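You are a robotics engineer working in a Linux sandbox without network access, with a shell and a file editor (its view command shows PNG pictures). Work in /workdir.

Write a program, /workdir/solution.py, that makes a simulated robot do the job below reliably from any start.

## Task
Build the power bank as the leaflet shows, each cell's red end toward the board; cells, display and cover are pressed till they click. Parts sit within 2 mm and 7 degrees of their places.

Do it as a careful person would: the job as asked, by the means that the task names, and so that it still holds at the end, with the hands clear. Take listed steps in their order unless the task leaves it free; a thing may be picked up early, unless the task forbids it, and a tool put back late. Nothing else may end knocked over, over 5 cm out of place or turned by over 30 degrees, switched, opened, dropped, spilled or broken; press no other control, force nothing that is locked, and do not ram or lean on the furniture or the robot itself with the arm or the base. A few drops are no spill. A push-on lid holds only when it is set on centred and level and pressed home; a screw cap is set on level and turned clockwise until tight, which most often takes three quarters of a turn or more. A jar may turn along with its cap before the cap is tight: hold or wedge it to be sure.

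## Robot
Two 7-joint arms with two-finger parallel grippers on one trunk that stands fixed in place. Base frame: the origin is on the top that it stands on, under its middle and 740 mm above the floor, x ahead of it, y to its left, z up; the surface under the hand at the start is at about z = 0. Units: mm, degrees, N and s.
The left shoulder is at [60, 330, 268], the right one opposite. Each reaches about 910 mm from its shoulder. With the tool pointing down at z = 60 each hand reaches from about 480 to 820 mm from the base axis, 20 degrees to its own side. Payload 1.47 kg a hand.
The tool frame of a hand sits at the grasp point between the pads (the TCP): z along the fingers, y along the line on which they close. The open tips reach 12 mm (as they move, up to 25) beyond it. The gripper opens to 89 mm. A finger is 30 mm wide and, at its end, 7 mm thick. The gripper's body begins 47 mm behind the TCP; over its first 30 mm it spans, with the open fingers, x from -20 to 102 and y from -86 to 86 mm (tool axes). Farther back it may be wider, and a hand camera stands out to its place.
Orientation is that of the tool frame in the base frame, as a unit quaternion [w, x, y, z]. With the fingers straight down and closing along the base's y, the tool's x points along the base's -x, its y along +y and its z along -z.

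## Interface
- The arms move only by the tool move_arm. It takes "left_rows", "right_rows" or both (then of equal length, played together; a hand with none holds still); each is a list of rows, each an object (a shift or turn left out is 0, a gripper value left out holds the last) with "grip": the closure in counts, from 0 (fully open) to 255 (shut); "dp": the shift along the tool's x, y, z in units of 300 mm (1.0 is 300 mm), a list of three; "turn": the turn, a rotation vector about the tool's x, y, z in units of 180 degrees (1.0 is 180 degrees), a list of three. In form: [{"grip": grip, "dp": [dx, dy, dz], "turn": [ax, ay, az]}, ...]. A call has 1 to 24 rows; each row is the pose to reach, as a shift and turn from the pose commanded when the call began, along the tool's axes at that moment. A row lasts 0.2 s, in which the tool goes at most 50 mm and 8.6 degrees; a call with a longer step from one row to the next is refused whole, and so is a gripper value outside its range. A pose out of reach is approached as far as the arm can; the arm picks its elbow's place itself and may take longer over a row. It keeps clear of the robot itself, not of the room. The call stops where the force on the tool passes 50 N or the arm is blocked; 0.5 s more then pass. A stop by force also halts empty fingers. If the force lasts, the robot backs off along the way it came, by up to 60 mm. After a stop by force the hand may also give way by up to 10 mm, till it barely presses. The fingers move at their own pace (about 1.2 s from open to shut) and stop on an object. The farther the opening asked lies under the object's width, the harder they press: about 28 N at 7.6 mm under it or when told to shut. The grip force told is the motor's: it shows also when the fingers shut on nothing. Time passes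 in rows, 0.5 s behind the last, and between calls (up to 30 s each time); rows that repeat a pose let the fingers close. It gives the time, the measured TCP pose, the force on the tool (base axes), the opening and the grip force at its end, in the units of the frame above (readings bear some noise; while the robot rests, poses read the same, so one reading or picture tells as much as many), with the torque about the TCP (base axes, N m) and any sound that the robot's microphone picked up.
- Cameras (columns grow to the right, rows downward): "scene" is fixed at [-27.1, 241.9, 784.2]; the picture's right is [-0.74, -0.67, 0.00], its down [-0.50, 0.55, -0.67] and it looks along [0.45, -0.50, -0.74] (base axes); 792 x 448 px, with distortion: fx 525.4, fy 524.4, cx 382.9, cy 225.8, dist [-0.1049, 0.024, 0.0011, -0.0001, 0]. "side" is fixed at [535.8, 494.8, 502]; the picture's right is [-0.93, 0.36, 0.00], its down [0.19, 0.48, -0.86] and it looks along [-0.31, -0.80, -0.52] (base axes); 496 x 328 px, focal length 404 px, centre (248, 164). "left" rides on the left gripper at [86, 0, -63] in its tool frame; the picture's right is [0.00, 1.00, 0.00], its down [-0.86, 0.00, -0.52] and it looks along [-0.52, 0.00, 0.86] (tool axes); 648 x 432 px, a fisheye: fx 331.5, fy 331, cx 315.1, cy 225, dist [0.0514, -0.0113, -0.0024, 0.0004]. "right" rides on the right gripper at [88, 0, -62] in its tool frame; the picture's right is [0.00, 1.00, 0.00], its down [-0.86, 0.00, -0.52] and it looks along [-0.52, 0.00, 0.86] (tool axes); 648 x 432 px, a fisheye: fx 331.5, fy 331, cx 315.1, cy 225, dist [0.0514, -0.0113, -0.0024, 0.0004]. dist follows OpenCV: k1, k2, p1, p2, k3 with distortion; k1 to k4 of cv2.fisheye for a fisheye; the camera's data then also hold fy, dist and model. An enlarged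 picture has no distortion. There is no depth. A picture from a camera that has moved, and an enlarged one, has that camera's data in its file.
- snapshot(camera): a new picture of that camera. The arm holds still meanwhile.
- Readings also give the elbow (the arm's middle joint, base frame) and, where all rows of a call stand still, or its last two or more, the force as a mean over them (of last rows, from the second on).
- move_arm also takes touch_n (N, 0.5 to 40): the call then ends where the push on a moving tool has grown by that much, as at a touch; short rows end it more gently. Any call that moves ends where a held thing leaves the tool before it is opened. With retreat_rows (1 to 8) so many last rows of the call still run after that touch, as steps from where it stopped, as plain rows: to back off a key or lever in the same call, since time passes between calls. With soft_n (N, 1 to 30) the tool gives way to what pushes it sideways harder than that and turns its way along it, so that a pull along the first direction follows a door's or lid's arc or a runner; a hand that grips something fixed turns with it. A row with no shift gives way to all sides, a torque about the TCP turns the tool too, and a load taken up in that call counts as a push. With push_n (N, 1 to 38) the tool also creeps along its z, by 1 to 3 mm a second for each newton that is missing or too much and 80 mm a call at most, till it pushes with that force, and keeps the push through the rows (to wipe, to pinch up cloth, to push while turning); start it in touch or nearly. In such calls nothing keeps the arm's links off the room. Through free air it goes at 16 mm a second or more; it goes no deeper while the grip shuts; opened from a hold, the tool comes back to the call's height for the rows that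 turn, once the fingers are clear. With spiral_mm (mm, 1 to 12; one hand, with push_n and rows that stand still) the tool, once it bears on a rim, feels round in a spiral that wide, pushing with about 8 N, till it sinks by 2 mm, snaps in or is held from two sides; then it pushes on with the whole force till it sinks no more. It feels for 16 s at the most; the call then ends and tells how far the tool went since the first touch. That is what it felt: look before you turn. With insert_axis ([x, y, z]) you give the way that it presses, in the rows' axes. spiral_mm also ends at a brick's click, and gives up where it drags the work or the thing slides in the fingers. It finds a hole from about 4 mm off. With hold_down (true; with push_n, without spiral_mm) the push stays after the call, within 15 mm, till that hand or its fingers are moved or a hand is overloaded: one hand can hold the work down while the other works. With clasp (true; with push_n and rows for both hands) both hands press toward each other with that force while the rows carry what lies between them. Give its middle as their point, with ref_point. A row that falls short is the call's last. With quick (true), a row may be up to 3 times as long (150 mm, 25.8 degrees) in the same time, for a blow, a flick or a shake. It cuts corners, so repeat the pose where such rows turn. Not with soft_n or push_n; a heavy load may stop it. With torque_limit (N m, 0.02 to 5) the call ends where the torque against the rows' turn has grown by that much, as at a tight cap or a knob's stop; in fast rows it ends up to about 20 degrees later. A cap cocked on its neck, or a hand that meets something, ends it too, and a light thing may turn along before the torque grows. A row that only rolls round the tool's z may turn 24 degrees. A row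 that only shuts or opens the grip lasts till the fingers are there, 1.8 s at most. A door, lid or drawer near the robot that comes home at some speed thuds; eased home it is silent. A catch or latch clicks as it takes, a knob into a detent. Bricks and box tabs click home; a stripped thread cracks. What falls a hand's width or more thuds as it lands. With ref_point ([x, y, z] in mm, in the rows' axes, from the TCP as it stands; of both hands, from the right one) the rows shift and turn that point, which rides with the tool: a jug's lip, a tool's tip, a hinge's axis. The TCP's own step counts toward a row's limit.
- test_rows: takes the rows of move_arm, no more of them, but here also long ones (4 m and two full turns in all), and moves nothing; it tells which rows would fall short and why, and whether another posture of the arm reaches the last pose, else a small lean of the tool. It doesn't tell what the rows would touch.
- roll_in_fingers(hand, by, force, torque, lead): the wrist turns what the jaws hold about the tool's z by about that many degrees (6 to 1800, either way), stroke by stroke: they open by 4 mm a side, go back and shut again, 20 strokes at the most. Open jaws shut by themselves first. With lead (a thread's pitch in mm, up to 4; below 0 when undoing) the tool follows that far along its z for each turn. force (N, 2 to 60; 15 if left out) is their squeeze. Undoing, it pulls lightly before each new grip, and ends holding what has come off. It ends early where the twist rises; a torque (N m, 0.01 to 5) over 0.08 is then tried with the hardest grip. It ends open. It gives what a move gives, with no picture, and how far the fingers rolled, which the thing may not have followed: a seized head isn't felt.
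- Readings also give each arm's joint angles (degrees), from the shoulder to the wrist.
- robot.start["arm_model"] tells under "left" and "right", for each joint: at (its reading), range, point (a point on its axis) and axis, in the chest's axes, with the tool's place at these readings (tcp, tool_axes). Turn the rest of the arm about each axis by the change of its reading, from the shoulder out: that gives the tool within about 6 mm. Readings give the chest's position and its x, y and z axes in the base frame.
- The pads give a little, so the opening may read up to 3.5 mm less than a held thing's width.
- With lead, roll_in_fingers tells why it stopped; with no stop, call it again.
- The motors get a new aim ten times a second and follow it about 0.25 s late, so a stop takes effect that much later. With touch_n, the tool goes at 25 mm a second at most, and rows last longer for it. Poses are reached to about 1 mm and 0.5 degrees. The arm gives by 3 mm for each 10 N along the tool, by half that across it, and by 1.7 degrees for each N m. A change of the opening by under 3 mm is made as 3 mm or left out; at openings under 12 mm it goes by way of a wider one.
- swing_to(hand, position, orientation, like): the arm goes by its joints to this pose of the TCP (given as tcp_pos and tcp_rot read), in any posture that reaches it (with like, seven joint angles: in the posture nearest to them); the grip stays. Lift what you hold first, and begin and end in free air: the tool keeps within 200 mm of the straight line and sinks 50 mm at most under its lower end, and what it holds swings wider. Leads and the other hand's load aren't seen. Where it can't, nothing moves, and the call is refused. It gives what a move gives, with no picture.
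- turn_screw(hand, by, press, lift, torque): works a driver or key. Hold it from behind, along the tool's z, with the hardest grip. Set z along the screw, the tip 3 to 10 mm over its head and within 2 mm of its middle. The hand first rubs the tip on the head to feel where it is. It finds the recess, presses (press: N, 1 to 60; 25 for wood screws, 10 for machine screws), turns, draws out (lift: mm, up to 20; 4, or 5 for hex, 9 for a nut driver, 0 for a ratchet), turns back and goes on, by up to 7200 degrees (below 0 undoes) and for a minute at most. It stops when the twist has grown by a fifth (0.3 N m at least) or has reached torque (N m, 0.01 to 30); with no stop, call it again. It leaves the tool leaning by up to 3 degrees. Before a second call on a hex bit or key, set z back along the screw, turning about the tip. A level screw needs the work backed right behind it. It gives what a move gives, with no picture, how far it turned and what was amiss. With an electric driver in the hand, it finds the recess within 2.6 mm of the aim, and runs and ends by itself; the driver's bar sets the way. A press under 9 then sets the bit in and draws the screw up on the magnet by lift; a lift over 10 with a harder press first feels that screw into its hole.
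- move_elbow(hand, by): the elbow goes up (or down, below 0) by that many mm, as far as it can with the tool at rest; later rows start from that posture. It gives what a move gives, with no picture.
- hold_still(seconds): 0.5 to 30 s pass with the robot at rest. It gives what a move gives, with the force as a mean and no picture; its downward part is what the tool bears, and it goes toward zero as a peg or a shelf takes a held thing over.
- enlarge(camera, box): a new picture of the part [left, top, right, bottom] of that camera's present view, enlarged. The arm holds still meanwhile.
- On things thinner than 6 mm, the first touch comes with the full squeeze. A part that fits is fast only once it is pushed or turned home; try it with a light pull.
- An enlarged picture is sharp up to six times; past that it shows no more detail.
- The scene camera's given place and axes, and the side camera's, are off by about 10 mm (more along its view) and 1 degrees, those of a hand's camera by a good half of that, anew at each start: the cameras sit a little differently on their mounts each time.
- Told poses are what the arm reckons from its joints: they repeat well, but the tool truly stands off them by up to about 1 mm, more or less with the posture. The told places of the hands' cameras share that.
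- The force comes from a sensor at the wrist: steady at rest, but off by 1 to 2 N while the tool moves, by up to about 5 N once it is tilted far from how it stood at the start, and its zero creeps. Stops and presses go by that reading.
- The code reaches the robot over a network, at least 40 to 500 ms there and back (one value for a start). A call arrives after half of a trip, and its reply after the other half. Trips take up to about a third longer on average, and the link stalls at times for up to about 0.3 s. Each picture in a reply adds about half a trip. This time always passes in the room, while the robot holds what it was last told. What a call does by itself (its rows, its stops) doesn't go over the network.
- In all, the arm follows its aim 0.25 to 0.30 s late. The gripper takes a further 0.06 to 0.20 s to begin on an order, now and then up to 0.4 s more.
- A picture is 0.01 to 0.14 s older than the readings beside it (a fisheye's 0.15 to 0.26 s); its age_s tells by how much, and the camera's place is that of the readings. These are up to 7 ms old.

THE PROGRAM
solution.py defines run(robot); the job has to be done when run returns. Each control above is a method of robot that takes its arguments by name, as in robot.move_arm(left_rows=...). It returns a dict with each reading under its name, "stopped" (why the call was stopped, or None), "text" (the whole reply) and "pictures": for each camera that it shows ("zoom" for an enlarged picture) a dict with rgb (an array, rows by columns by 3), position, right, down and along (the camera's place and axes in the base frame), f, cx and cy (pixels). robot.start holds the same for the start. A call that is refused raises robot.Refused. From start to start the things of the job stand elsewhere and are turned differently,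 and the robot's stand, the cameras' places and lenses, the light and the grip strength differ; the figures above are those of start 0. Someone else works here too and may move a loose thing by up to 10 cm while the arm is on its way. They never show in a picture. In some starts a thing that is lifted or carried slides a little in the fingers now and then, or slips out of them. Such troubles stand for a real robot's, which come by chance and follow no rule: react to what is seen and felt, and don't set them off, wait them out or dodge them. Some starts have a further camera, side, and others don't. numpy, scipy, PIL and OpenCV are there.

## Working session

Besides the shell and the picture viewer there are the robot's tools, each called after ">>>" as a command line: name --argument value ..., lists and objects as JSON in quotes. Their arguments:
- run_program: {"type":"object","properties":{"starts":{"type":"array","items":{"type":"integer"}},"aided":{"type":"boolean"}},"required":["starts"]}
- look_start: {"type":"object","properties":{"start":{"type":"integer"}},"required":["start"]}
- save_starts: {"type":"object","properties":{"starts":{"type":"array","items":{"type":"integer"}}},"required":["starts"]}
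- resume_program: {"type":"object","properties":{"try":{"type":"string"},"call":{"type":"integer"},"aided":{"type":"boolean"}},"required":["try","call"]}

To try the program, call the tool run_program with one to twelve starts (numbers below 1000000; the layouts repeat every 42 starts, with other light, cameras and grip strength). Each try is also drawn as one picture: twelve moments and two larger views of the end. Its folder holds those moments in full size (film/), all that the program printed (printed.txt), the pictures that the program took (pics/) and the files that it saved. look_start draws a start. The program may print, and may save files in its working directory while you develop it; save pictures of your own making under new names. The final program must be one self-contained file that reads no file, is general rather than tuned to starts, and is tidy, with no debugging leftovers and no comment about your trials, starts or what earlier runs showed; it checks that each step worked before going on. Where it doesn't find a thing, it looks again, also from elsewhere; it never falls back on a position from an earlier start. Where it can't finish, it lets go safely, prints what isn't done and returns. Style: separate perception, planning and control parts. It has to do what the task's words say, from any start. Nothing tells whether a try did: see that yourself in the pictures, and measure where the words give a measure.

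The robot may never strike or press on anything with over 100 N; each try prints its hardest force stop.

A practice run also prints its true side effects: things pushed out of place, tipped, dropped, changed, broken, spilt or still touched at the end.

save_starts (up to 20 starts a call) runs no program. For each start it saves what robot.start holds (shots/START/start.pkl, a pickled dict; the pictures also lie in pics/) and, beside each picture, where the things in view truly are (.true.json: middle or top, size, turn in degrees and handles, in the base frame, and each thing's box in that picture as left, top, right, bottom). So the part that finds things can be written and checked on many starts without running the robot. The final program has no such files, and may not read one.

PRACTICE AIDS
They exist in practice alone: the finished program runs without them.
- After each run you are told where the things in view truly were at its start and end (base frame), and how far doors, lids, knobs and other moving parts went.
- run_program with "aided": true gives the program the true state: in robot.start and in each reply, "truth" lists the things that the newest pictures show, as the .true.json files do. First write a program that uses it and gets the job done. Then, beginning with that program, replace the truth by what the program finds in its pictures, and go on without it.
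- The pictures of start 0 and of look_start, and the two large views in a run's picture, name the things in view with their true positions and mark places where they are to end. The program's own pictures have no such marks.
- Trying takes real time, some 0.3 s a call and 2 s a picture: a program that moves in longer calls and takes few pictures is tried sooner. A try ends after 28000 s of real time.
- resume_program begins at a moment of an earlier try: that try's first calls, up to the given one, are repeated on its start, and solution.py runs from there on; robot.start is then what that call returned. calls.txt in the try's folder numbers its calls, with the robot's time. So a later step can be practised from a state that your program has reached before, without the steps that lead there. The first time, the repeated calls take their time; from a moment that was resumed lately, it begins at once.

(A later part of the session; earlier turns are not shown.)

```bash
cd /workdir && cat src/a_head.py src/b_parts.py
```

```text
"""Build the power bank: board, display, four cells and cover go into the case.

The parts of this file, in order:
  geometry     rigid transforms
  parts        shapes of the things, each in its own frame
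  perception   finding things by colour, fitting their edges, calibrating a hand camera
  planning     arm kinematics, clearances, choice of grips and postures
  control      moves of one hand, with the checks that go with them
  task         the leaflet's steps, each one checked

Lengths are in mm, angles in degrees. A pose is a 4 x 4 matrix. A part's frame lies in the
middle of its underside (a cell's: in its middle); in the finished power bank all frames are
parallel, with x pointing away from the board's end.
"""
import itertools
from dataclasses import dataclass

import cv2
import numpy as np
from scipy import ndimage
from scipy.optimize import least_squares
from scipy.spatial.transform import Rotation


# ======================================================================== geometry

def rot(axis, degrees):
    return Rotation.from_euler(axis, degrees, degrees=True).as_matrix()


def rotvec(vector):
    return Rotation.from_rotvec(vector, degrees=True).as_matrix()


def turn_of(matrix):
    return Rotation.from_matrix(matrix).as_rotvec(degrees=True)


def pose(position=(0, 0, 0), rotation=np.eye(3)):
    result = np.eye(4)
    result[:3, :3], result[:3, 3] = rotation, position
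    return result


def flat_pose(x, y, z, yaw):
    return pose((x, y, z), rot('z', yaw))


def inverse(p):
    return pose(-p[:3, :3].T @ p[:3, 3], p[:3, :3].T)


def apply(p, points):
    return np.asarray(points, float) @ p[:3, :3].T + p[:3, 3]


def shifted(p, shift):
    return pose(p[:3, 3] + shift, p[:3, :3])


def raised(p, height):
    return shifted(p, (0, 0, height))


def nudged(p, step):
    """The pose moved by a shift and a turn, both along its own axes."""
    return p @ pose(step[:3], rotvec(step[3:6]))


def difference(a, b):
    """The shift and turn, along a's axes, that lead from a to b."""
    d = inverse(a) @ b
    return np.r_[d[:3, 3], turn_of(d[:3, :3])]


def distance(a, b):
    return float(np.linalg.norm(a[:3, 3] - b[:3, 3]))


def angle_between(a, b):
    return float(np.linalg.norm(difference(a, b)[3:]))


def near(a, b, limit):
    """Whether two poses differ by less than so many mm and so many degrees."""
    return distance(a, b) < limit and angle_between(a, b) < limit


def yaw_of(p):
    return float(np.degrees(np.arctan2(p[1, 0], p[0, 0])))


def tilt_of(p):
    return float(np.degrees(np.arccos(np.clip(p[2, 2], -1, 1))))


def wrap(degrees):
    return (degrees + 180) % 360 - 180


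def unit(v):
    v = np.asarray(v, float)
    return v / np.maximum(np.linalg.norm(v, axis=-1, keepdims=True), 1e-12)


def corners(low, high):
    return np.array(list(itertools.product(*zip(low, high))), float)


def box_distance(points, frame, low, high):
    """Signed distance of points from a box given in a frame."""
    local = apply(inverse(frame), points)
    out = np.maximum(np.asarray(low) - local, local - np.asarray(high))
    return np.linalg.norm(np.maximum(out, 0), axis=-1) + np.minimum(out.max(axis=-1), 0)


def segment_distance(points, a, b):
    a, b = np.asarray(a, float), np.asarray(b, float)
    share = np.clip((points - a) @ (b - a) / max((b - a) @ (b - a), 1e-9), 0, 1)
    return np.linalg.norm(points - a - share[..., None] * (b - a), axis=-1)


# ======================================================================== parts

BENCH = ((0, -500), (680, 180))    # corners of the area in which the parts may lie

# Mixes of red, green, blue and tealness that are higher on the inner side of an edge than on the outer side.
DARK = (-0.33, -0.34, -0.33, 0.0)
BLACK = (-0.33, -0.34, -0.33, -2.0)
WHITE = (0.0, 0.5, 0.5, 0.0)
PALE = (0.0, 0.0, 1.0, 0.0)
RED = (1.0, -1.0, 0.0, 0.0)
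WARM = (1.0, 0.0, 0.0, 0.0)
TEAL = (-1.0, 1.0, 0.0, 0.0)
MAGENTA = (0.5, -1.0, 0.5, 0.0)
RED_NOT_PURPLE = (0.7, 0.0, -0.7, 0.0)
GREEN = (-0.3, 0.7, -0.9, 0.0)
BLUE = (-1.0, 0.0, 1.0, 0.0)
ANY = (0.0, 0.0, 0.0, 0.0)    # for an edge whose outer side may be lighter or darker


@dataclass
class Edges:
    """Points on a thing's edges, with the way along, the way out and the colour inside."""
    points: np.ndarray
    along: np.ndarray
    out: np.ndarray
    colour: np.ndarray

    def __getitem__(self, keep):
        return Edges(self.points[keep], self.along[keep], self.out[keep], self.colour[keep])

    def __len__(self):
        return len(self.points)

    @staticmethod
    def join(pieces):
        return Edges(*(np.concatenate([getattr(piece, name) for piece in pieces])
                       for name in ('points', 'along', 'out', 'colour')))

    def moved(self, place):
        return Edges(apply(place, self.points), self.along @ place[:3, :3].T, self.out @ place[:3, :3].T, self.colour)

    def facing(self, eye):
        return np.sum((eye - self.points) * self.out, axis=1) > 0


def line(a, b, out, colour, gap=1.0, margin=0.5):
    a, b = np.asarray(a, float), np.asarray(b, float)
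    length = np.linalg.norm(b - a)
    count = max(2, int((length - 2 * margin) / gap + 1.437))
    share = np.linspace(margin, length - margin, count)[:, None] / length
    return Edges(a + share * (b - a), *(np.tile(np.asarray(v, float), (count, 1))
                                        for v in (unit(b - a), out, colour)))


def mirrored(lines):
    """Lines, each as (from, to, way out, colour), and their mirror images across y."""
    return Edges.join([line(*(np.multiply(v, (1, sign, 1)) for v in (a, b, out)), colour, 0.6, 0.3)
                       for a, b, out, colour in lines for sign in (1, -1)])


def rectangle(xs, ys, z, colour, gap=1.0, margin=0.5, sides='xXyY'):
    """Edges of a level rectangle; x and y name its low sides, X and Y its high ones."""
    (x0, x1), (y0, y1) = sorted(xs), sorted(ys)
    ends = {'x': ((x0, y0), (x0, y1), (-1, 0, 0)), 'X': ((x1, y0), (x1, y1), (1, 0, 0)),
            'y': ((x0, y0), (x1, y0), (0, -1, 0)), 'Y': ((x0, y1), (x1, y1), (0, 1, 0))}
    return Edges.join([line((*ends[s][0], z), (*ends[s][1], z), ends[s][2], colour, gap, margin)
                       for s in sides])


def silhouette(xs, ys, zs, colour, eye, gap=1.0, margin=0.5, sides='xXyY'):
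    """Outline of an upright box: the top of the walls turned away, the foot of the others."""
    foot, top = (rectangle(xs, ys, z, colour, gap, margin, sides) for z in zs)
    return Edges.join([foot[foot.facing(eye)], top[~top.facing(eye)]])


def ring(x, radius, angles, axial, radial, colour):
    """An arc round the x axis whose way out is axial or radial."""
    c, s, ones = np.cos(angles), np.sin(angles), np.ones(len(angles))
    return Edges(np.c_[x * ones, radius * c, radius * s], np.c_[0 * c, -s, c],
                 np.c_[axial * ones, radial * c, radial * s], np.tile(colour, (len(angles), 1)))


def patch(tint, xs, ys, z, counts=(3, 3)):
    """A level grid of points that show one tint ('!' before it: any other)."""
    return tint, np.array([(x, y, z) for x in np.linspace(*xs, counts[0]) for y in np.linspace(*ys, counts[1])])


@dataclass
class Hold:
    """A way to take a part: across its y (turn 0) or its x (turn 90), the finger tips down to a level.

    The hand may be offset along the part, rolled and skewed against it, and pitched by up to so much."""
    turn: float
    width: float
    levels: tuple
    offsets: tuple
    rolls: tuple = (0,)
    skews: tuple = (0,)
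    pitch: float = 30
    cost: float = 0.0


class Shape:
    """A kind of thing: its box, its edges as seen from an eye, and the walls that hide them."""
    name, low, high, walls, holds = '', (0, 0, 0), (0, 0, 0), (), ()
    patches = ()    # how it looks from afar; the first patch is the one that is sought first
    level = 1.5     # about how high its frame is when it lies on the bench
    spread = (6, 6, 4, 1.5, 1.5, 10)    # how far off a guess of its pose may be, along and about each axis
    settled = (6, 6, 4, 0.01, 0.01, 10)    # the same if it lies flat
    tolerance = 0.25    # how far an edge in a picture may be from its place
    twin = None     # a pose, in its own frame, in which it looks much the same
    yaws = (-180, 180)
    rolls = (0,)    # turns about its x that make no difference to it
    proud = 0.0     # how far over its seat it rests before the click
    drop = 1.5      # how far over that it may be let go
    presses = ()    # the forces with which it is pressed home, one after the other
    play = (1.6, 1.6, 3.0, 7, 7, 5)    # how far off its seat it may rest, along and about each axis

    def edges(self, eye):
        raise NotImplementedError

    def gap(self, points):
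        return box_distance(points, np.eye(4), self.low, self.high)

    def outline(self):
        return corners(self.low, self.high)

    def solids(self):
        """Boxes that hide what is behind the thing."""
        return [(self.low, self.high)]

    @property
    def middle(self):
        return (np.array(self.low) + self.high) / 2


class Case(Shape):
    name, low, high = 'case', (-88.8, -23.5, 0), (88.8, 23.5, 13)
    settled = (3, 3, 0.4, 0.2, 0.2, 3)
    RIM, DIVIDER, FLOOR = 9.8, 11.9, 2.0
    BAYS, LANES = (-20.8, 50.0), (-11.05, 11.05)
    BOARD_SEAT = pose((-71.55, 0, 7.0))
    COVER_SEAT = pose((0, 0, RIM))
    WALLS = ([((-89, 21.4, 0), (89, 23.3, 9.4)), ((-89, -23.3, 0), (89, -21.4, 9.4)), ((-86, -20, 0), (-84.5, 20, 9))]
             + [((x - 2.6, -20, 0), (x + 2.6, 20, 11.5)) for x in (-56.3, 14.6, 85.4)]
             + [((x + dx - 3.3, -1.8, 0), (x + dx + 3.3, 1.8, 11)) for x in BAYS for dx in (-23.9, 23.9)])
    holds = (Hold(0, 47, (2.5,), (0, 15, -15, 30, -30, 50, -50, 68, -68)),)
    patches = (patch('teal', (14, 15), (-12, 12), 9, (1, 3)), patch('vivid', (-50, 80), (-14, 14), 8, (8, 3)),
               patch('red', (-49, -43), (-11, 11), 7, (2, 2)), patch('red', (22, 28), (-11, 11), 7, (2, 2)),
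               patch('teal', (85, 86), (-14, 14), 8, (1, 4)), patch('!teal', (-80, 80), (-30, 30), 6, (8, 2)),
               patch('!teal', (-95, 95), (-15, 15), 6, (2, 3)))

    def __init__(self, content=()):
        """The content, each part's shape with its place, hides some edges; the cells bring their own."""
        self.cells = [(shape, place) for shape, place in content if isinstance(shape, Cell)]
        taken = [tuple(place[:2, 3]) for _, place in self.cells]
        self.marks = [piece for spot in itertools.product(self.BAYS, self.LANES) if spot not in taken
                      for piece in self._marks(*spot)]
        self.tolerance = 0.4 if self.cells else Shape.tolerance
        self.walls = self.WALLS + [(place[:3, 3] + low, place[:3, 3] + high)
                                   for shape, place in content for low, high in shape.solids()]

    def _marks(self, x, y):
        yield rectangle((x - 30, x - 17.95), (y - 7, y + 7), self.FLOOR, RED, 1.5, 1.5)
        yield rectangle((x + 20.8, x + 28.9), (y - 0.9, y + 0.9), self.FLOOR, WARM, 1.5, 0.6)
        x, y = x - 24.15, y + 0.8
        for sign, tip in ((-1, 'xy'), (1, 'XY')):
            yield rectangle((x + sign * 0.9, x + sign * 4.2), (y - 0.9, y + 0.9), self.FLOOR, WHITE, 1, 0.6,
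                            'yY' + tip[0])
            yield rectangle((x - 0.9, x + 0.9), (y + sign * 0.9, y + sign * 4.2), self.FLOOR, WHITE, 1, 0.6,
                            'xX' + tip[1])

    def edges(self, eye):
        outer = Edges.join([silhouette((-88.8, 88.8), (-23.5, 23.5), (1.0, self.RIM), TEAL, eye, gap, 7.5, sides)
                            for gap, sides in ((2, 'yY'), (0.8, 'xX'))])
        inner = rectangle((-86.9, 86.9), (-21.6, 21.6), self.RIM, DARK, 2, 6, 'xyY')
        pieces = [*self.marks, outer, inner[~inner.facing(eye)]]
        for shape, place in self.cells:
            cell = shape.edges(apply(inverse(place), eye)).moved(place)
            # Of a cell's long edges, only an outer and upper one stands out well.
            sharp = (cell.out[:, 1] * place[1, 3] > 0) & (cell.out[:, 2] > 0)
            pieces.append(cell[sharp | (np.abs(cell.along[:, 0]) < 0.9)])
        return Edges.join(pieces)

    def gap(self, points):
        solids = [((-88.8, -23.5, 0), (88.8, 23.5, self.RIM)), ((-88.8, -4, 0), (-86, 4, 13)),
                  ((9, -23.5, 0), (20, 23.5, 13)), ((82.8, -23.5, 0), (88.8, 23.5, 13)),
                  ((-58.4, -21, 0), (-53.7, 21, self.DIVIDER))]
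        return np.min([box_distance(points, np.eye(4), *solid) for solid in solids], axis=0)

    def solids(self):
        return self.walls

    @classmethod
    def cell_seat(cls, bay, lane):
        return pose((cls.BAYS[bay], cls.LANES[lane], cls.FLOOR + Cell.RADIUS))


class Board(Shape):
    name, low, high = 'board', (-12.5, -18, 0), (12.5, 18, 7)
    DISPLAY_SEAT = pose((4.8, 0, 4.9))
    holds, drop, level = (Hold(0, 36, (2.6,), (-4, 0)),), 4.0, 7.0
    twin, play = flat_pose(-15.7, 0, 0, 180), (1.5, 1.5, 2.4, 5, 5, 5)
    patches = (patch('light', (-9.5, -6), (7, 14), 7, (2, 3)), patch('light', (-9.5, -6), (-14, -7), 7, (2, 3)),
               patch('dark', (1, 10), (-15, 15), 6, (3, 5)), patch('!light', (-9, -6), (0, 0), 5, (3, 1)),
               patch('!light', (-17, -17), (-14, 14), 3, (1, 5)), patch('!light', (-8, -8), (-22, 22), 3, (1, 2)),
               patch('!dark', (18, 18), (-14, 14), 0, (1, 4)))

    def edges(self, eye):
        """The two USB shells, the black blocks and frame behind them, and the foot of the green board."""
        lines = [((-11.5, 3.26, 6.8), (-4, 3.26, 6.8), (0, -1, 0), WARM)]
        outer = mirrored([((-11.5, 17.6, 6.8), (-4, 17.6, 6.8), (0, 1, 0), WARM),
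                          ((-1, 17.8, 6.8), (11.5, 17.8, 6.8), (0, 1, 0), BLACK)])
        if eye[0] < 0:
            lines += [((-3.45, 4, 6.8), (-3.45, 17, 6.8), (1, 0, 0), WARM),
                      ((11.9, 14.8, 6.65), (11.9, 17.4, 6.65), (1, 0, 0), BLACK),
                      ((11.9, 0, 6.7), (11.9, 13, 6.7), (1, 0, 0), BLACK),
                      ((-12.5, 0, 0), (-12.5, 17.5, 0), (-1, 0, 0), GREEN)]
        else:
            lines += [((-3.45, 4, 7.3), (-3.45, 17, 7.3), (1, 0, 0), WARM),
                      ((-12.2, 4, 7.15), (-12.2, 17, 7.15), (-1, 0, 0), WARM),
                      ((12.3, 0, 0), (12.3, 17.5, 0), (1, 0, 0), GREEN)]
        if eye[0] < -12.5 - 0.3 * eye[2]:
            lines += [((-12.5, 5.5, 4.1), (-12.5, 15.7, 4.1), (0, 0, -1), BLUE),
                      ((-12.5, 16.7, 2.2), (-12.5, 16.7, 6), (0, 1, 0), DARK)]
        return Edges.join([mirrored(lines), outer[~outer.facing(eye)]])


class Display(Shape):
    name, low, high = 'display', (-6, -12, 0), (6, 12, 8)
    holds, proud, level = (Hold(0, 24, (3.0,), (0,)), Hold(90, 12, (3.0,), (0,), cost=10)), 1.2, 7.0
    drop, presses = 3.0, (14, 22, 30)
    patches = (patch('red', (-2.5, 2.5), (9, 9), 8, (3, 1)), patch('dark', (-2.5, 2.5), (-8, 3), 8, (2, 4)),
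               patch('!red', (-4, 4), (15, 18), 6, (3, 2)), patch('!red', (-9, 9), (6, 12), 6, (2, 2)),
               patch('!dark', (-7, 7), (-9, 5), 6, (2, 4)), patch('!dark', (-3, 3), (-13, -13), 6, (3, 1)))

    def edges(self, eye):
        return Edges.join([rectangle((-5, 5), (6.9, 10.95), 7.95, RED, 0.5),
                           rectangle((-4.92, 4.92), (-10.9, 6.95), 7.95, DARK, 0.6, 0.5, 'xXy'),
                           silhouette((-6.03, 6.03), (-12, 12), (0.6, 7.65), ANY, eye, 0.8, 0.8)])


class Cell(Shape):
    name, low, high = 'cell', (-32.5, -9.2, -9.2), (32.5, 9.2, 9.2)
    RADIUS = 9.2
    holds = (Hold(0, 18.4, (-4.5, -3.0), (0, 8, -8, 16, -16, 23, -23), (0, 8, -8, 15, -15), pitch=50),
             Hold(90, 65, (-4.5,), (0, 5, -5, 9, -9, 12, -12, 14, -14), skews=(0, 12, -12), pitch=50, cost=18),
             Hold(0, 18.4, (-4.5,), (0, 12, -12, 22, -22), skews=(15, -15, 30, -30, 42, -42), pitch=50))
    rolls, proud, drop, level = (0, 8, -8, 15, -15), 7.3, 7.0, 10.5
    spread, play, presses = (6, 6, 4, 0.01, 4, 10), (3.5, 3.5, 3.6, 180, 7, 6), (15, 23, 32)
    patches = (patch('red', (-29, -25), (-4, 4), 5, (2, 3)), patch('purple', (-17, 0), (-5, 5), 4),
               patch('purple', (8, 27), (-5, 5), 4), patch('!purple', (-12, 28), (-14, 14), 0, (5, 2)))

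    def gap(self, points):
        return np.maximum(np.abs(points[..., 0]) - 32.5, np.hypot(points[..., 1], points[..., 2]) - self.RADIUS)

    def solids(self):
        return [((-31.4, -y, -z), (31.4, y, z)) for y, z in ((8.55, 2.5), (6.3, 6.3), (2.5, 8.55))]

    def edges(self, eye):
        bearing = np.arctan2(eye[2], eye[1])
        half = np.arccos(min(1.0, self.RADIUS / max(np.hypot(eye[1], eye[2]), 1e-6)))
        arc = bearing + np.radians(np.linspace(-65, 65, 25))
        pieces = [ring(-22.0, 9.1, arc, 1, 0, RED_NOT_PURPLE)]
        for sign, rim, pole, colour in ((-1, (-31.6, 8.85), (-32.05, 4.5), RED), (1, (32.2, 8.55), (32.5, 6.45), MAGENTA)):
            out = np.array([0, np.cos(bearing + sign * half), np.sin(bearing + sign * half)])
            pieces.append(line(9.05 * out + (-27, 0, 0), 9.05 * out + (31, 0, 0), out, MAGENTA, 1.2))
            if sign * eye[0] > 34:
                pieces.append(ring(*rim, arc + np.pi, 0, 1, MAGENTA))
            else:
                pieces.append(ring(*rim, arc, sign, 0, MAGENTA))
            if sign * eye[0] > 32 + 0.5 * np.hypot(eye[1], eye[2]):
                pieces.append(ring(*pole, np.radians(np.arange(0, 360, 10)), 0, -1, colour))
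        return Edges.join(pieces)


class Cover(Shape):
    name, low, high = 'cover', (-88.8, -23.5, 0), (88.8, 23.5, 13)
    holds, proud = (Hold(0, 47, (3.5, 4.5), (0, 15, -15, 30, -30, 50, -50, 68, -68), (0, 5, -5)),), 1.3
    play, presses = (1.8, 1.8, 3.0, 4, 2, 1.5), (24, 32, 40)
    patches = (patch('dark', (-70, -64), (-4, 4), 13, (2, 2)), patch('dark', (-73.5, -60), (-11.5, 11.5), 13, (3, 4)),
               patch('light', (-82, -52), (-13, 13), 13, (2, 4)), patch('light', (-74, -60), (-19, 19), 13, (3, 2)),
               patch('light', (-45, 80), (-16, 16), 13, (8, 3)))

    def edges(self, eye):
        return Edges.join([rectangle((-76.85, -56.85), (-14.95, 14.95), 13, DARK, 0.7, 3)]
                          + [silhouette((-88.8, 88.8), (-23.45, 23.45), (-0.2, 11.65), PALE, eye, gap, 7.5, sides)
                             for gap, sides in ((2, 'yY'), (0.8, 'xX'))])


class Leaflet(Shape):
    """It leans on a stand; its x runs along its foot, its y away from the reader."""
    name, low, high = 'leaflet', (-210, -96.5, 0), (210, 96.5, 265)
    FOOT, UP, OUT = np.array([0, -96.5, 0]), unit((0, 193, 265)), unit((0, -265, 193))
    level, yaws = 0.0, (-112, -68)

    def __init__(self):
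        drawn = (patch('purple', (-166, -138), (60, 76), 0), patch('teal', (-160, -128), (36, 44), 0),
                 patch('!vivid', (-165, -125), (90, 100), 0), patch('dark', (-89, -87), (72, 76), 0, (1, 2)),
                 patch('dark', (14, 17), (78, 82), 0, (1, 2)), patch('dark', (116, 118), (62, 68), 0, (1, 2)),
                 patch('teal', (-48, -8), (153, 178), 0), patch('teal', (68, 98), (150, 172), 0),
                 patch('purple', (150, 182), (191, 209), 0))
        self.patches = [(tint, self.FOOT + points[:, :2] @ np.array([(1, 0, 0), self.UP])) for tint, points in drawn]

    def gap(self, points):
        return np.maximum(super().gap(points), (points - self.FOOT) @ self.OUT)


@dataclass(eq=False)
class Thing:
    shape: Shape
    pose: np.ndarray

    def gap(self, points):
        return self.shape.gap(apply(inverse(self.pose), points))

    def outline(self):
        return apply(self.pose, self.shape.outline())

    @property
    def middle(self):
        return apply(self.pose, self.shape.middle)

    @property
    def top(self):
        return float(self.outline()[:, 2].max())


CASE, BOARD, DISPLAY, CELL, COVER, LEAFLET = Case(), Board(), Display(), Cell(), Cover(), Leaflet()

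# The leaflet's steps: each part with its seat in the case.
STEPS = ((BOARD, Case.BOARD_SEAT), (DISPLAY, Case.BOARD_SEAT @ Board.DISPLAY_SEAT),
         *((CELL, Case.cell_seat(bay, lane)) for bay in (0, 1) for lane in (0, 1)), (COVER, Case.COVER_SEAT))
```

```bash
cd /workdir && cat src/d_fit.py src/e_find.py dev.py
```

```text
# ======================================================================== perception

class Camera:
    """What is known about one camera: how far it truly sits off its told place."""

    def __init__(self):
        self.error = np.zeros(6)


class View:
    """One picture with its lens and the place it was taken from."""

    def __init__(self, picture, camera):
        self.rgb = np.asarray(picture['rgb'])
        self.camera = camera
        axes = np.stack([picture[name] for name in ('right', 'down', 'along')], axis=1)
        self.told = pose(picture['position'], Rotation.from_matrix(axes).as_matrix())
        self.focal = np.array([picture['f'], picture.get('fy', picture['f'])], float)
        self.centre = np.array([picture['cx'], picture['cy']], float)
        self.model, self.dist = picture.get('model'), picture.get('dist')
        self.size = np.array(self.rgb.shape[1::-1])
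        self.blockers = []
        self._smooth = {}

    @property
    def pose(self):
        return nudged(self.told, self.camera.error)

    def project(self, points, camera_pose=None):
        """Pixels of points; those behind the camera land far outside the picture."""
        local = apply(inverse(self.pose if camera_pose is None else camera_pose), points)
        radius = np.maximum(np.hypot(local[..., 0], local[..., 1]), 1e-9)
        theta = np.arctan2(radius, local[..., 2])
        if self.model == 'fisheye':
            bent = theta * (1 + sum(k * theta ** (2 * i + 2) for i, k in enumerate(self.dist)))
            bent = np.where(theta < 1.4, bent, 9.0)
        else:
            bent = np.tan(np.minimum(theta, 1.4))
            if self.model == 'radial':
                bent = np.where(bent < 1.2, bent * (1 + self.dist[0] * bent ** 2 + self.dist[1] * bent ** 4), 9.0)
        return local[..., :2] * (bent / radius)[..., None] * self.focal + self.centre

    def inside(self, pixels, margin=0):
        return np.all((pixels >= margin) & (pixels <= self.size - 1 - margin), axis=-1)

    def pixels_per_mm(self, point):
        return self.focal[0] / np.linalg.norm(np.asarray(point) - self.told[:3, 3])

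    def smooth(self, sigma):
        sigma = round(float(sigma), 1)
        if sigma not in self._smooth:
            self._smooth[sigma] = cv2.GaussianBlur(self.rgb.astype(np.float32), (0, 0), sigma)
        return self._smooth[sigma]

    def sample(self, pixels, sigma=0.6):
        """Red, green, blue and tealness at pixels."""
        flat = np.clip(pixels, -9, 3000).astype(np.float32).reshape(len(pixels), -1, 2)
        r, g, b = cv2.split(cv2.remap(self.smooth(sigma), flat[..., 0], flat[..., 1], cv2.INTER_LINEAR,
                                      borderMode=cv2.BORDER_REPLICATE))
        return np.stack([r, g, b, 100 * (g - r) / (g + r + 20)], axis=-1).reshape(*pixels.shape[:-1], 4)

    def hidden(self, points, boxes=()):
        """Which points lie behind the fingers or behind one of the (frame, low, high) boxes."""
        result = np.zeros(points.shape[:-1], bool)
        eye = self.pose[:3, 3]
        for frame, low, high in [*self.blockers, *boxes]:
            to_box = inverse(frame)
            start, way = apply(to_box, eye), (points - eye) @ to_box[:3, :3].T
            way = np.where(np.abs(way) < 1e-9, 1e-9, way)
            a, b = (np.asarray(low) - start) / way, (np.asarray(high) - start) / way
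            enter, leave = np.minimum(a, b).max(axis=-1), np.maximum(a, b).min(axis=-1)
            result |= (enter < leave) & (enter < 1) & (leave > 0)
        return result


def visible_edges(view, shape, place):
    """The edges of a shape that a view can show, their pixels and the outward normals there."""
    edges = shape.edges(apply(inverse(place), view.pose[:3, 3]))
    points = apply(place, edges.points)
    keep = view.inside(view.project(points), 5) & ~view.hidden(points, [(place, *b) for b in shape.walls])
    edges = edges[keep]
    pixels, ahead, outside = (view.project(apply(place, edges.points + step))
                              for step in (0, 0.2 * edges.along, 0.2 * edges.out))
    normals = unit(ahead - pixels)[:, ::-1] * (1, -1)
    normals *= np.sign(np.sum(normals * (outside - pixels), axis=1))[:, None]
    return edges, pixels, normals


@dataclass
class Matches:
    """Model points paired with the picture's edges; 'asked' counts the unpaired ones too."""
    view: View
    points: np.ndarray
    pixels: np.ndarray
    normals: np.ndarray
    weights: np.ndarray
    asked: int

    def gaps(self, place, camera_pose=None):
        seen = self.view.project(apply(place, self.points), camera_pose)
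        return np.sum((seen - self.pixels) * self.normals, axis=1)


def contrast(steps, colours):
    """How well steps of colour, from the outer side of edges to the inner side, suit their mixes."""
    return np.where(colours.any(axis=-1), np.sum(steps * colours, axis=-1),
                    0.5 * np.linalg.norm(steps[..., :3], axis=-1))


def match_edges(view, shape, place, reach):
    """Seek each visible edge across its length, up to 'reach' mm from where it is expected."""
    edges, pixels, normals = visible_edges(view, shape, place)
    if not len(edges):
        return Matches(view, edges.points, pixels, normals, np.zeros(0), 0)
    span = max(2.5, reach * view.pixels_per_mm(place[:3, 3]))
    offsets = np.arange(-np.ceil(span) - 3, np.ceil(span) + 3.1, 0.5)
    tangents = normals[:, ::-1] * (1, -1)
    grid = (pixels[:, None, None] + offsets[None, :, None, None] * normals[:, None, None]
            + np.array([-1.5, 0, 1.5])[None, None, :, None] * tangents[:, None, None])
    slopes = ndimage.gaussian_filter1d(view.sample(grid).mean(axis=2), 1.6, axis=1, order=1, mode='nearest')
    drop = contrast(-5 * slopes, edges.colour[:, None])
    peak = (drop >= np.roll(drop, 1, 1)) & (drop > np.roll(drop, -1, 1)) & (np.abs(offsets) <= span)
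    merit = np.where(peak, np.maximum(drop, 0) * np.exp(-(offsets / span) ** 2), 0)
    rows, best = np.arange(len(edges)), np.clip(merit.argmax(axis=1), 1, len(offsets) - 2)
    before, top, after = (drop[rows, best + k] for k in (-1, 0, 1))
    where = offsets[best] + 0.25 * (before - after) / np.minimum(before - 2 * top + after, -1e-6)
    found = (merit[rows, best] > 0) & (top > 5)
    return Matches(view, edges.points[found], (pixels + where[:, None] * normals)[found],
                   normals[found], np.sqrt(np.minimum(top[found] / 25, 1)), len(edges))


@dataclass
class Fit:
    """A fitted pose; 'quality' is the share of the visible edges that lie where they should."""
    pose: np.ndarray
    quality: float
    count: int

    def good(self, quality=0.6, count=40):
        return self.quality >= quality and self.count >= count


def search(view, shape, start, span, turn, step, axis):
    """The pose near 'start' with the best edges: turned about one of its axes, shifted along the others."""
    edges, _, normals = visible_edges(view, shape, start)
    if len(edges) < 12:
        return start
    every = slice(None, None, 1 + len(edges) // 160)
    edges, normals = edges[every], normals[every]
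    across = np.delete(np.eye(3), axis, axis=0)
    turn_step = np.degrees(step / np.abs(edges.points @ across.T).max())
    offsets, angles = (np.arange(-int(np.ceil(limit / size)), int(np.ceil(limit / size)) + 1) * size
                       for limit, size in ((span, step), (turn, turn_step)))
    shifts = np.array(list(itertools.product(offsets, offsets))) @ across
    width = max(1.0, 0.7 * step * view.pixels_per_mm(start[:3, 3]))
    best = (-np.inf, start)
    for angle in angles:
        rotation = rot('xyz'[axis], angle)
        pixels = view.project(apply(start, shifts[:, None] + edges.points @ rotation.T))
        inner, outer = (view.sample(pixels + side * width * normals, 0.6 * width) for side in (-1, 1))
        score = np.maximum(np.tanh(contrast(inner - outer, edges.colour) / 20), -0.3).mean(axis=1)
        score -= 0.03 * (np.sum(shifts ** 2, axis=1) / max(span, step) ** 2 + (angle / max(turn, turn_step)) ** 2)
        if score.max() > best[0]:
            best = (score.max(), start @ pose(shifts[score.argmax()], rotation))
    return best[1]


def edge_system(matches, place, reach, move):
    """Weighted gaps (mm) of matched edges and their slopes; move(step) gives part and camera pose."""
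    scale = matches.view.pixels_per_mm(place[:3, 3])
    gaps = matches.gaps(*move(np.zeros(6))) / scale
    slopes = np.stack([(matches.gaps(*move(1e-3 * e)) / scale - gaps) / 1e-3 for e in np.eye(6)], axis=1)
    weights = matches.weights / np.sqrt(1 + (gaps / max(0.3 * reach, 0.5 / scale)) ** 2)
    weights = weights * np.sqrt(30 / max(len(gaps), 30)) / max(0.06, 0.3 / scale)
    return gaps * weights, slopes * weights[:, None]


def refine(view, shape, start, spread, reaches=(1.6, 1.0, 0.6, 0.4)):
    """Fit a pose to the edges; 'spread' tells how far it may lie from 'start' along and about each axis."""
    place, stiffness = start, 1 / np.asarray(spread, float)
    for reach in reaches:
        matches = match_edges(view, shape, place, reach)
        if len(matches.points) < 10:
            return Fit(place, 0.0, matches.asked)
        for _ in range(3):
            gaps, slopes = edge_system(matches, place, reach, lambda step: (nudged(place, step), None))
            step = np.linalg.lstsq(np.vstack([slopes, np.diag(stiffness)]),
                                   -np.r_[gaps, stiffness * difference(start, place)], rcond=None)[0]
            place = nudged(place, step)
    matches = match_edges(view, shape, place, 1.6 * shape.tolerance)
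    tolerance = shape.tolerance * max(3.6, view.pixels_per_mm(place[:3, 3]))
    return Fit(place, np.sum(np.abs(matches.gaps(place)) < tolerance) / max(matches.asked, 1), matches.asked)


def locate(view, shape, guess, span, turn, spread, axis=2):
    """Search within 'span' mm and 'turn' degrees of a guess, then fit."""
    if view is None:
        return Fit(guess, 0.0, 0)
    start = guess
    if span > 5:
        start = search(view, shape, start, span, turn, 2.0, axis)
        span, turn = 2.0, min(turn, np.degrees(2.0 / max(shape.high[:2])))
    if span:
        start = search(view, shape, start, span, turn, 0.7, axis)
    return refine(view, shape, start, spread)


def plainest(view, shape, groups, axis=2):
    """Try groups of searches, the plainest first, until one gives a good fit. A later fit must be clearly better."""
    best = Fit(None, -1.0, 0)
    for group in groups:
        for trial in group:
            fit = locate(view, shape, *trial, axis)
            if fit.quality > best.quality + 0.05 and fit.count > best.count / 2:
                best = fit
            if best.good(0.95):
                break
        if best.good(0.75):
            break
    return best


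def fit_lying(view, shape, guess, span, turn):
    """Fit a thing that lies flat and near the guess, or else tilted, farther off or turned round."""
    flat = guess if isinstance(shape, Case) else flat_pose(*guess[:3, 3], yaw_of(guess))
    starts = [(flat, guess, span, turn), (flat, guess, 12, 15)]
    if shape.twin is not None:
        starts.append((flat @ shape.twin, flat @ shape.twin, 8, 12))
    fit = plainest(view, shape, [[(settled, *reach, shape.settled), (free, *reach, shape.spread)]
                                 for settled, free, *reach in starts])
    sunk = -apply(fit.pose, shape.outline())[:, 2].min()
    if fit.good() and sunk > 1:
        ray = fit.pose[:3, 3] - view.pose[:3, 3]
        fit.pose = shifted(fit.pose, ray * sunk / ray[2])
    return fit


def fit_held(view, shape, guess, axis):
    """Fit a part that has one of its axes across the fingers: it can only slide along them and turn about that."""
    spread = np.array((3, 1, 2, 1.5, 5, 1.5) if axis else (1, 3, 2, 5, 1.5, 1.5))
    spread[3] = min(spread[3], shape.spread[3])
    return plainest(view, shape, [[(guess, 0, 0, spread), (guess, 2, 3, spread)], [(guess, 10, 20, spread)]], axis)


def calibrate(camera, sightings):
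    """Set a hand camera's error so that all (view, fitted pose) of one resting thing agree."""
    seen = [(view.told, inverse(view.pose) @ place) for view, place in sightings]

    def residuals(x):
        common = nudged(sightings[0][1], x[6:])
        gaps = [difference(common, nudged(told, x[:6]) @ relative) / (0.3, 0.3, 0.3, 0.15, 0.15, 0.08)
                for told, relative in seen]
        return np.r_[np.concatenate(gaps), x[:3] / 6, x[3:6] / 0.8]

    solution = least_squares(residuals, np.r_[camera.error, np.zeros(6)], loss='soft_l1', f_scale=1.5)
    camera.error = solution.x[:6]
    return nudged(sightings[0][1], solution.x[6:]), float(np.sqrt(np.mean(solution.fun[:-6] ** 2)))


def bench_colour(view):
    """The colour of the bench and the other pale things in a picture."""
    pixels = view.smooth(1.0)[::4, ::4].reshape(-1, 3)
    paleness = pixels.min(axis=1)
    low, high = np.percentile(paleness, (70, 92))
    return np.maximum(np.median(pixels[(paleness >= low) & (paleness <= high)], axis=0), 1)


def tints(view):
    """Maps, from 0 to 1, of how surely each pixel shows each tint."""
    def ramp(value, low, high):
        return np.clip((value - low) / (high - low), 0, 1)

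    def over(a, b):
        return (a - b) / (a + b + 0.1)

    r, g, b = np.moveaxis(view.smooth(0.5) / bench_colour(view), -1, 0)
    maps = {'red': ramp(over(r, np.maximum(g, b)), 0.06, 0.2),
            'purple': ramp(over(b, g), 0.08, 0.22) * ramp(over(r, g), -0.04, 0.04) * ramp(over(b, r), -0.05, 0.08),
            'teal': ramp(over(g, r), 0.06, 0.18) * ramp(over(b, g), 0.16, 0.1),
            'dark': ramp(np.maximum(np.maximum(r, g), b), 0.6, 0.38),
            'light': ramp(np.minimum(np.minimum(r, g), b), 0.45, 0.7)}
    maps['vivid'] = np.minimum(maps['red'] + maps['purple'] + maps['teal'], 1)
    return maps


class TintMap:
    """A view's tints laid out on a grid over the bench, as they would be at one height or another."""
    STEP = 2.0
    GRID = np.stack(np.mgrid[BENCH[0][0] - 100:BENCH[1][0] + 100:STEP, BENCH[0][1] - 100:BENCH[1][1] + 100:STEP], -1)

    def __init__(self, view):
        self.view, self.maps, self.layers = view, tints(view), {}

    def layer(self, tint, height):
        """A tint over the grid; where the view doesn't reach, it is neither there nor missing."""
        height = 4 * round(height / 4)
        if height not in self.layers:
            points = np.dstack([self.GRID, np.full(self.GRID.shape[:2], height)])
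            pixels = self.view.project(points)
            seen = self.view.inside(pixels)
            seen[seen] = ~self.view.hidden(points[seen])
            columns, rows = np.moveaxis(np.where(seen[..., None], pixels + 0.5, 0).astype(int), -1, 0)
            self.layers[height] = seen, {name: values[rows, columns] for name, values in self.maps.items()}
        seen, layers = self.layers[height]
        return np.where(seen, 1 - layers[tint[1:]] if tint[0] == '!' else layers[tint], 0.4)

    def propose(self, shape, allowed, count):
        """Rough poses at which the shape's patches show, the likeliest first, with their scores.

        allowed(points) tells which places are worth a thought."""
        anchor = shape.patches[0][1].mean(axis=0)
        patches = [(self.layer(tint, shape.level + points[:, 2].mean()), points - anchor)
                   for tint, points in shape.patches]
        seeds = np.argwhere(patches[0][0] > 0.6)
        seeds = seeds[allowed(np.c_[self.GRID[tuple(seeds.T)], np.full(len(seeds), shape.level + anchor[2])])]
        reach = max(np.linalg.norm(points, axis=1).max() for _, points in patches)
        found = []
        for yaw in np.arange(*shape.yaws, min(10, np.degrees(1.7 * self.STEP / reach))):
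            turn, cells, scores = rot('z', yaw), seeds, np.ones(len(seeds))
            for layer, points in patches:
                steps = np.round((points @ turn.T)[:, :2] / self.STEP).astype(int)
                shown = layer.take((cells @ (layer.shape[1], 1))[:, None] + steps @ (layer.shape[1], 1), mode='clip')
                scores = scores * (0.15 + 0.85 * shown.mean(axis=1))
                cells, scores = cells[scores > 0.2], scores[scores > 0.2]
            found.append(np.c_[self.GRID[tuple(cells.T)] - (turn @ anchor)[:2], np.full(len(cells), yaw), scores])
        found, result = np.concatenate(found), []
        while len(found) and len(result) < count:
            x, y, yaw, score = found[found[:, 3].argmax()]
            result.append((flat_pose(x, y, shape.level, yaw), score))
            found = found[(np.linalg.norm(found[:, :2] - (x, y), axis=1) > max(12, 0.25 * reach))
                          | (np.abs(wrap(found[:, 2] - yaw)) > 45)]
        return result


class Ground:
    """Where the wide pictures have shown the bare bench, and where the dark mat."""

    def __init__(self):
        self.plain = np.zeros((2, *TintMap.GRID.shape[:2]), bool)

    def add(self, tint_map):
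        self.plain |= [tint_map.layer('light', 0) > 0.7, tint_map.layer('dark', 0) > 0.45]

    def evenness(self, points):
        """The share of these points that lie on one of the two."""
        cells = np.round((points[:, :2] - TintMap.GRID[0, 0]) / TintMap.STEP).astype(int)
        return self.plain[:, cells[:, 0], cells[:, 1]].mean(axis=1).max() if len(points) else 1.0


def red_end_first(view, place):
    """Whether the end of a cell at its -x is the redder one."""
    ends = apply(place, [[(sign * x, y, 5) for x in (25, 27, 29) for y in (-3, 0, 3)] for sign in (-1, 1)])
    redness = view.sample(view.project(ends), 1.0) @ RED_NOT_PURPLE
    seen = view.inside(view.project(ends)) & ~view.hidden(ends)
    return all(np.median(values[shown]) * sign > 0 for values, shown, sign in zip(redness, seen, (1, -1)) if shown.any())


# ---- development logging
import pickle, time, traceback, sys
np.set_printoptions(precision=1, suppress=True, linewidth=200)
LOG, FITS, CALLS = open('log.txt', 'w'), [], [0, -1]
def log(*a): print(*a, file=LOG, flush=True)
def ps(p): return '(%.1f %.1f %.1f | %.1f %.1f %.1f)' % (*p[:3, 3], *Rotation.from_matrix(p[:3, :3]).as_euler('xyz', degrees=True))
_print = print
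def print(*a, **k):
    _print(*a, **k)
    if not k: _print('!!', *a, file=LOG, flush=True)
class Spy:
    def __init__(s, r): s.r, s.start, s.Refused = r, r.start, r.Refused
    def __getattr__(s, n):
        def f(**k):
            CALLS[0] += 1; CALLS[1] += n in ('snapshot', 'enlarge')
            r = getattr(s.r, n)(**k)
            if n in ('move_arm', 'swing_to', 'hold_still'):
                rows = k.get('right_rows') or []
                log('  #%d %s' % (CALLS[0], n), len(rows), {a: b for a, b in k.items() if a.endswith('_n')}, 'grip %s' % rows[0]['grip'] if rows and 'grip' in rows[0] else '',
                    np.array(r['right_tcp_pos']), 'w', r['right_width'], 'F', np.array(r['right_wrist_force']), r.get('heard') or '', (r['stopped'] or '')[:75].replace('(right hand): the force on the tool changed by as much as was asked','TOUCH')[:60], np.round(r['right_joint angles']).astype(int) if len(rows) > 8 or n == 'swing_to' else '', k.get('like', '') and np.round(k['like']))
            return r
        return f
SCOUT, _si = [], Scout.__init__
def _init(s, p): _si(s, p); SCOUT.append(s)
Scout.__init__ = _init
_hv = Hand._view
def _view(self, picture):
    v = _hv(self, picture); v.call, v.tool, v.width = CALLS[1], self.pose, self.width
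    v.meta = {k: x for k, x in picture.items() if k != 'rgb'}
    if v.model: log('  snapshot p%d' % v.call, ps(self.pose))
    return v
Hand._view = _view
_locate = locate
def locate(view, shape, guess, span, turn, spread=None, axis=2):
    f = _locate(view, shape, guess, span, turn, spread, axis); who = sys._getframe(1).f_code.co_name; who = sys._getframe(3).f_code.co_name if who == 'plainest' else who
    if view is not None:
        FITS.append(dict(content=[(s.name, p) for s, p in SCOUT[0].built], call=view.call, meta=view.meta, tool=view.tool, width=view.width, error=view.camera.error.copy(), blockers=view.blockers, shape=shape.name,
                         guess=guess, span=span, turn=turn, spread=spread, axis=axis, pose=f.pose, q=f.quality, n=f.count, who=who))
    log('  fit p%s %s %s span %d q %.2f n %d' % (getattr(view, 'call', None), who, shape.name, span, f.quality, f.count), ps(f.pose), 'd', difference(guess, f.pose))
    return f
_cal = calibrate
def calibrate(camera, sightings):
    r = _cal(camera, sightings); log('calibrated', len(sightings), np.round(camera.error, 2).tolist(), ps(r[0]), 'residual %.2f' % r[1]); return r
def traced(cls, name, show=lambda s, a, r: ''):
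    f = getattr(cls, name)
    def g(s, *a, **k):
        t = time.process_time(); log('>', name, *[x.name if isinstance(x, Shape) else x.shape.name + ps(x.pose) for x in a if isinstance(x, (Shape, Thing))])
        r = f(s, *a, **k); log('<', name, '%.1fs' % (time.process_time() - t), show(s, a, r)); return r
    setattr(cls, name, g)
traced(Builder, 'plan', lambda s, a, r: r and 'cost %.0f open %.1f swing %s %s' % (r.grip.cost, r.grip.opening, r.begin.swing, ps(r.grip.tool)))
for n in ('fetch', 'place', 'press_home', 'lay_down', 'shift'): traced(Builder, n)
traced(Scout, 'review')
traced(Scout, 'sweep', lambda s, a, r: 'leaflet %.2f %s' % (s.leaflet_score, s.planner.room.leaflet and ps(s.planner.room.leaflet.pose)))
_ro = Builder.rests_on
def rests_on(s, part, seat):
    r = _ro(s, part, seat); d = difference(s.scout.case.pose @ seat, part.pose)
    if np.linalg.norm(d[:3]) < 20: log('rests_on', part.shape.name, d, r)
    return r
Builder.rests_on = rests_on
_run = run
def run(robot):
    try: _run(Spy(robot))
    except Exception: print(traceback.format_exc()[-1500:])
    finally: pickle.dump(FITS, open('fits.pkl', 'wb')); _print('calls', CALLS[0], 'pictures', CALLS[1] + 1, 'cpu %.0f' % time.process_time())
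```

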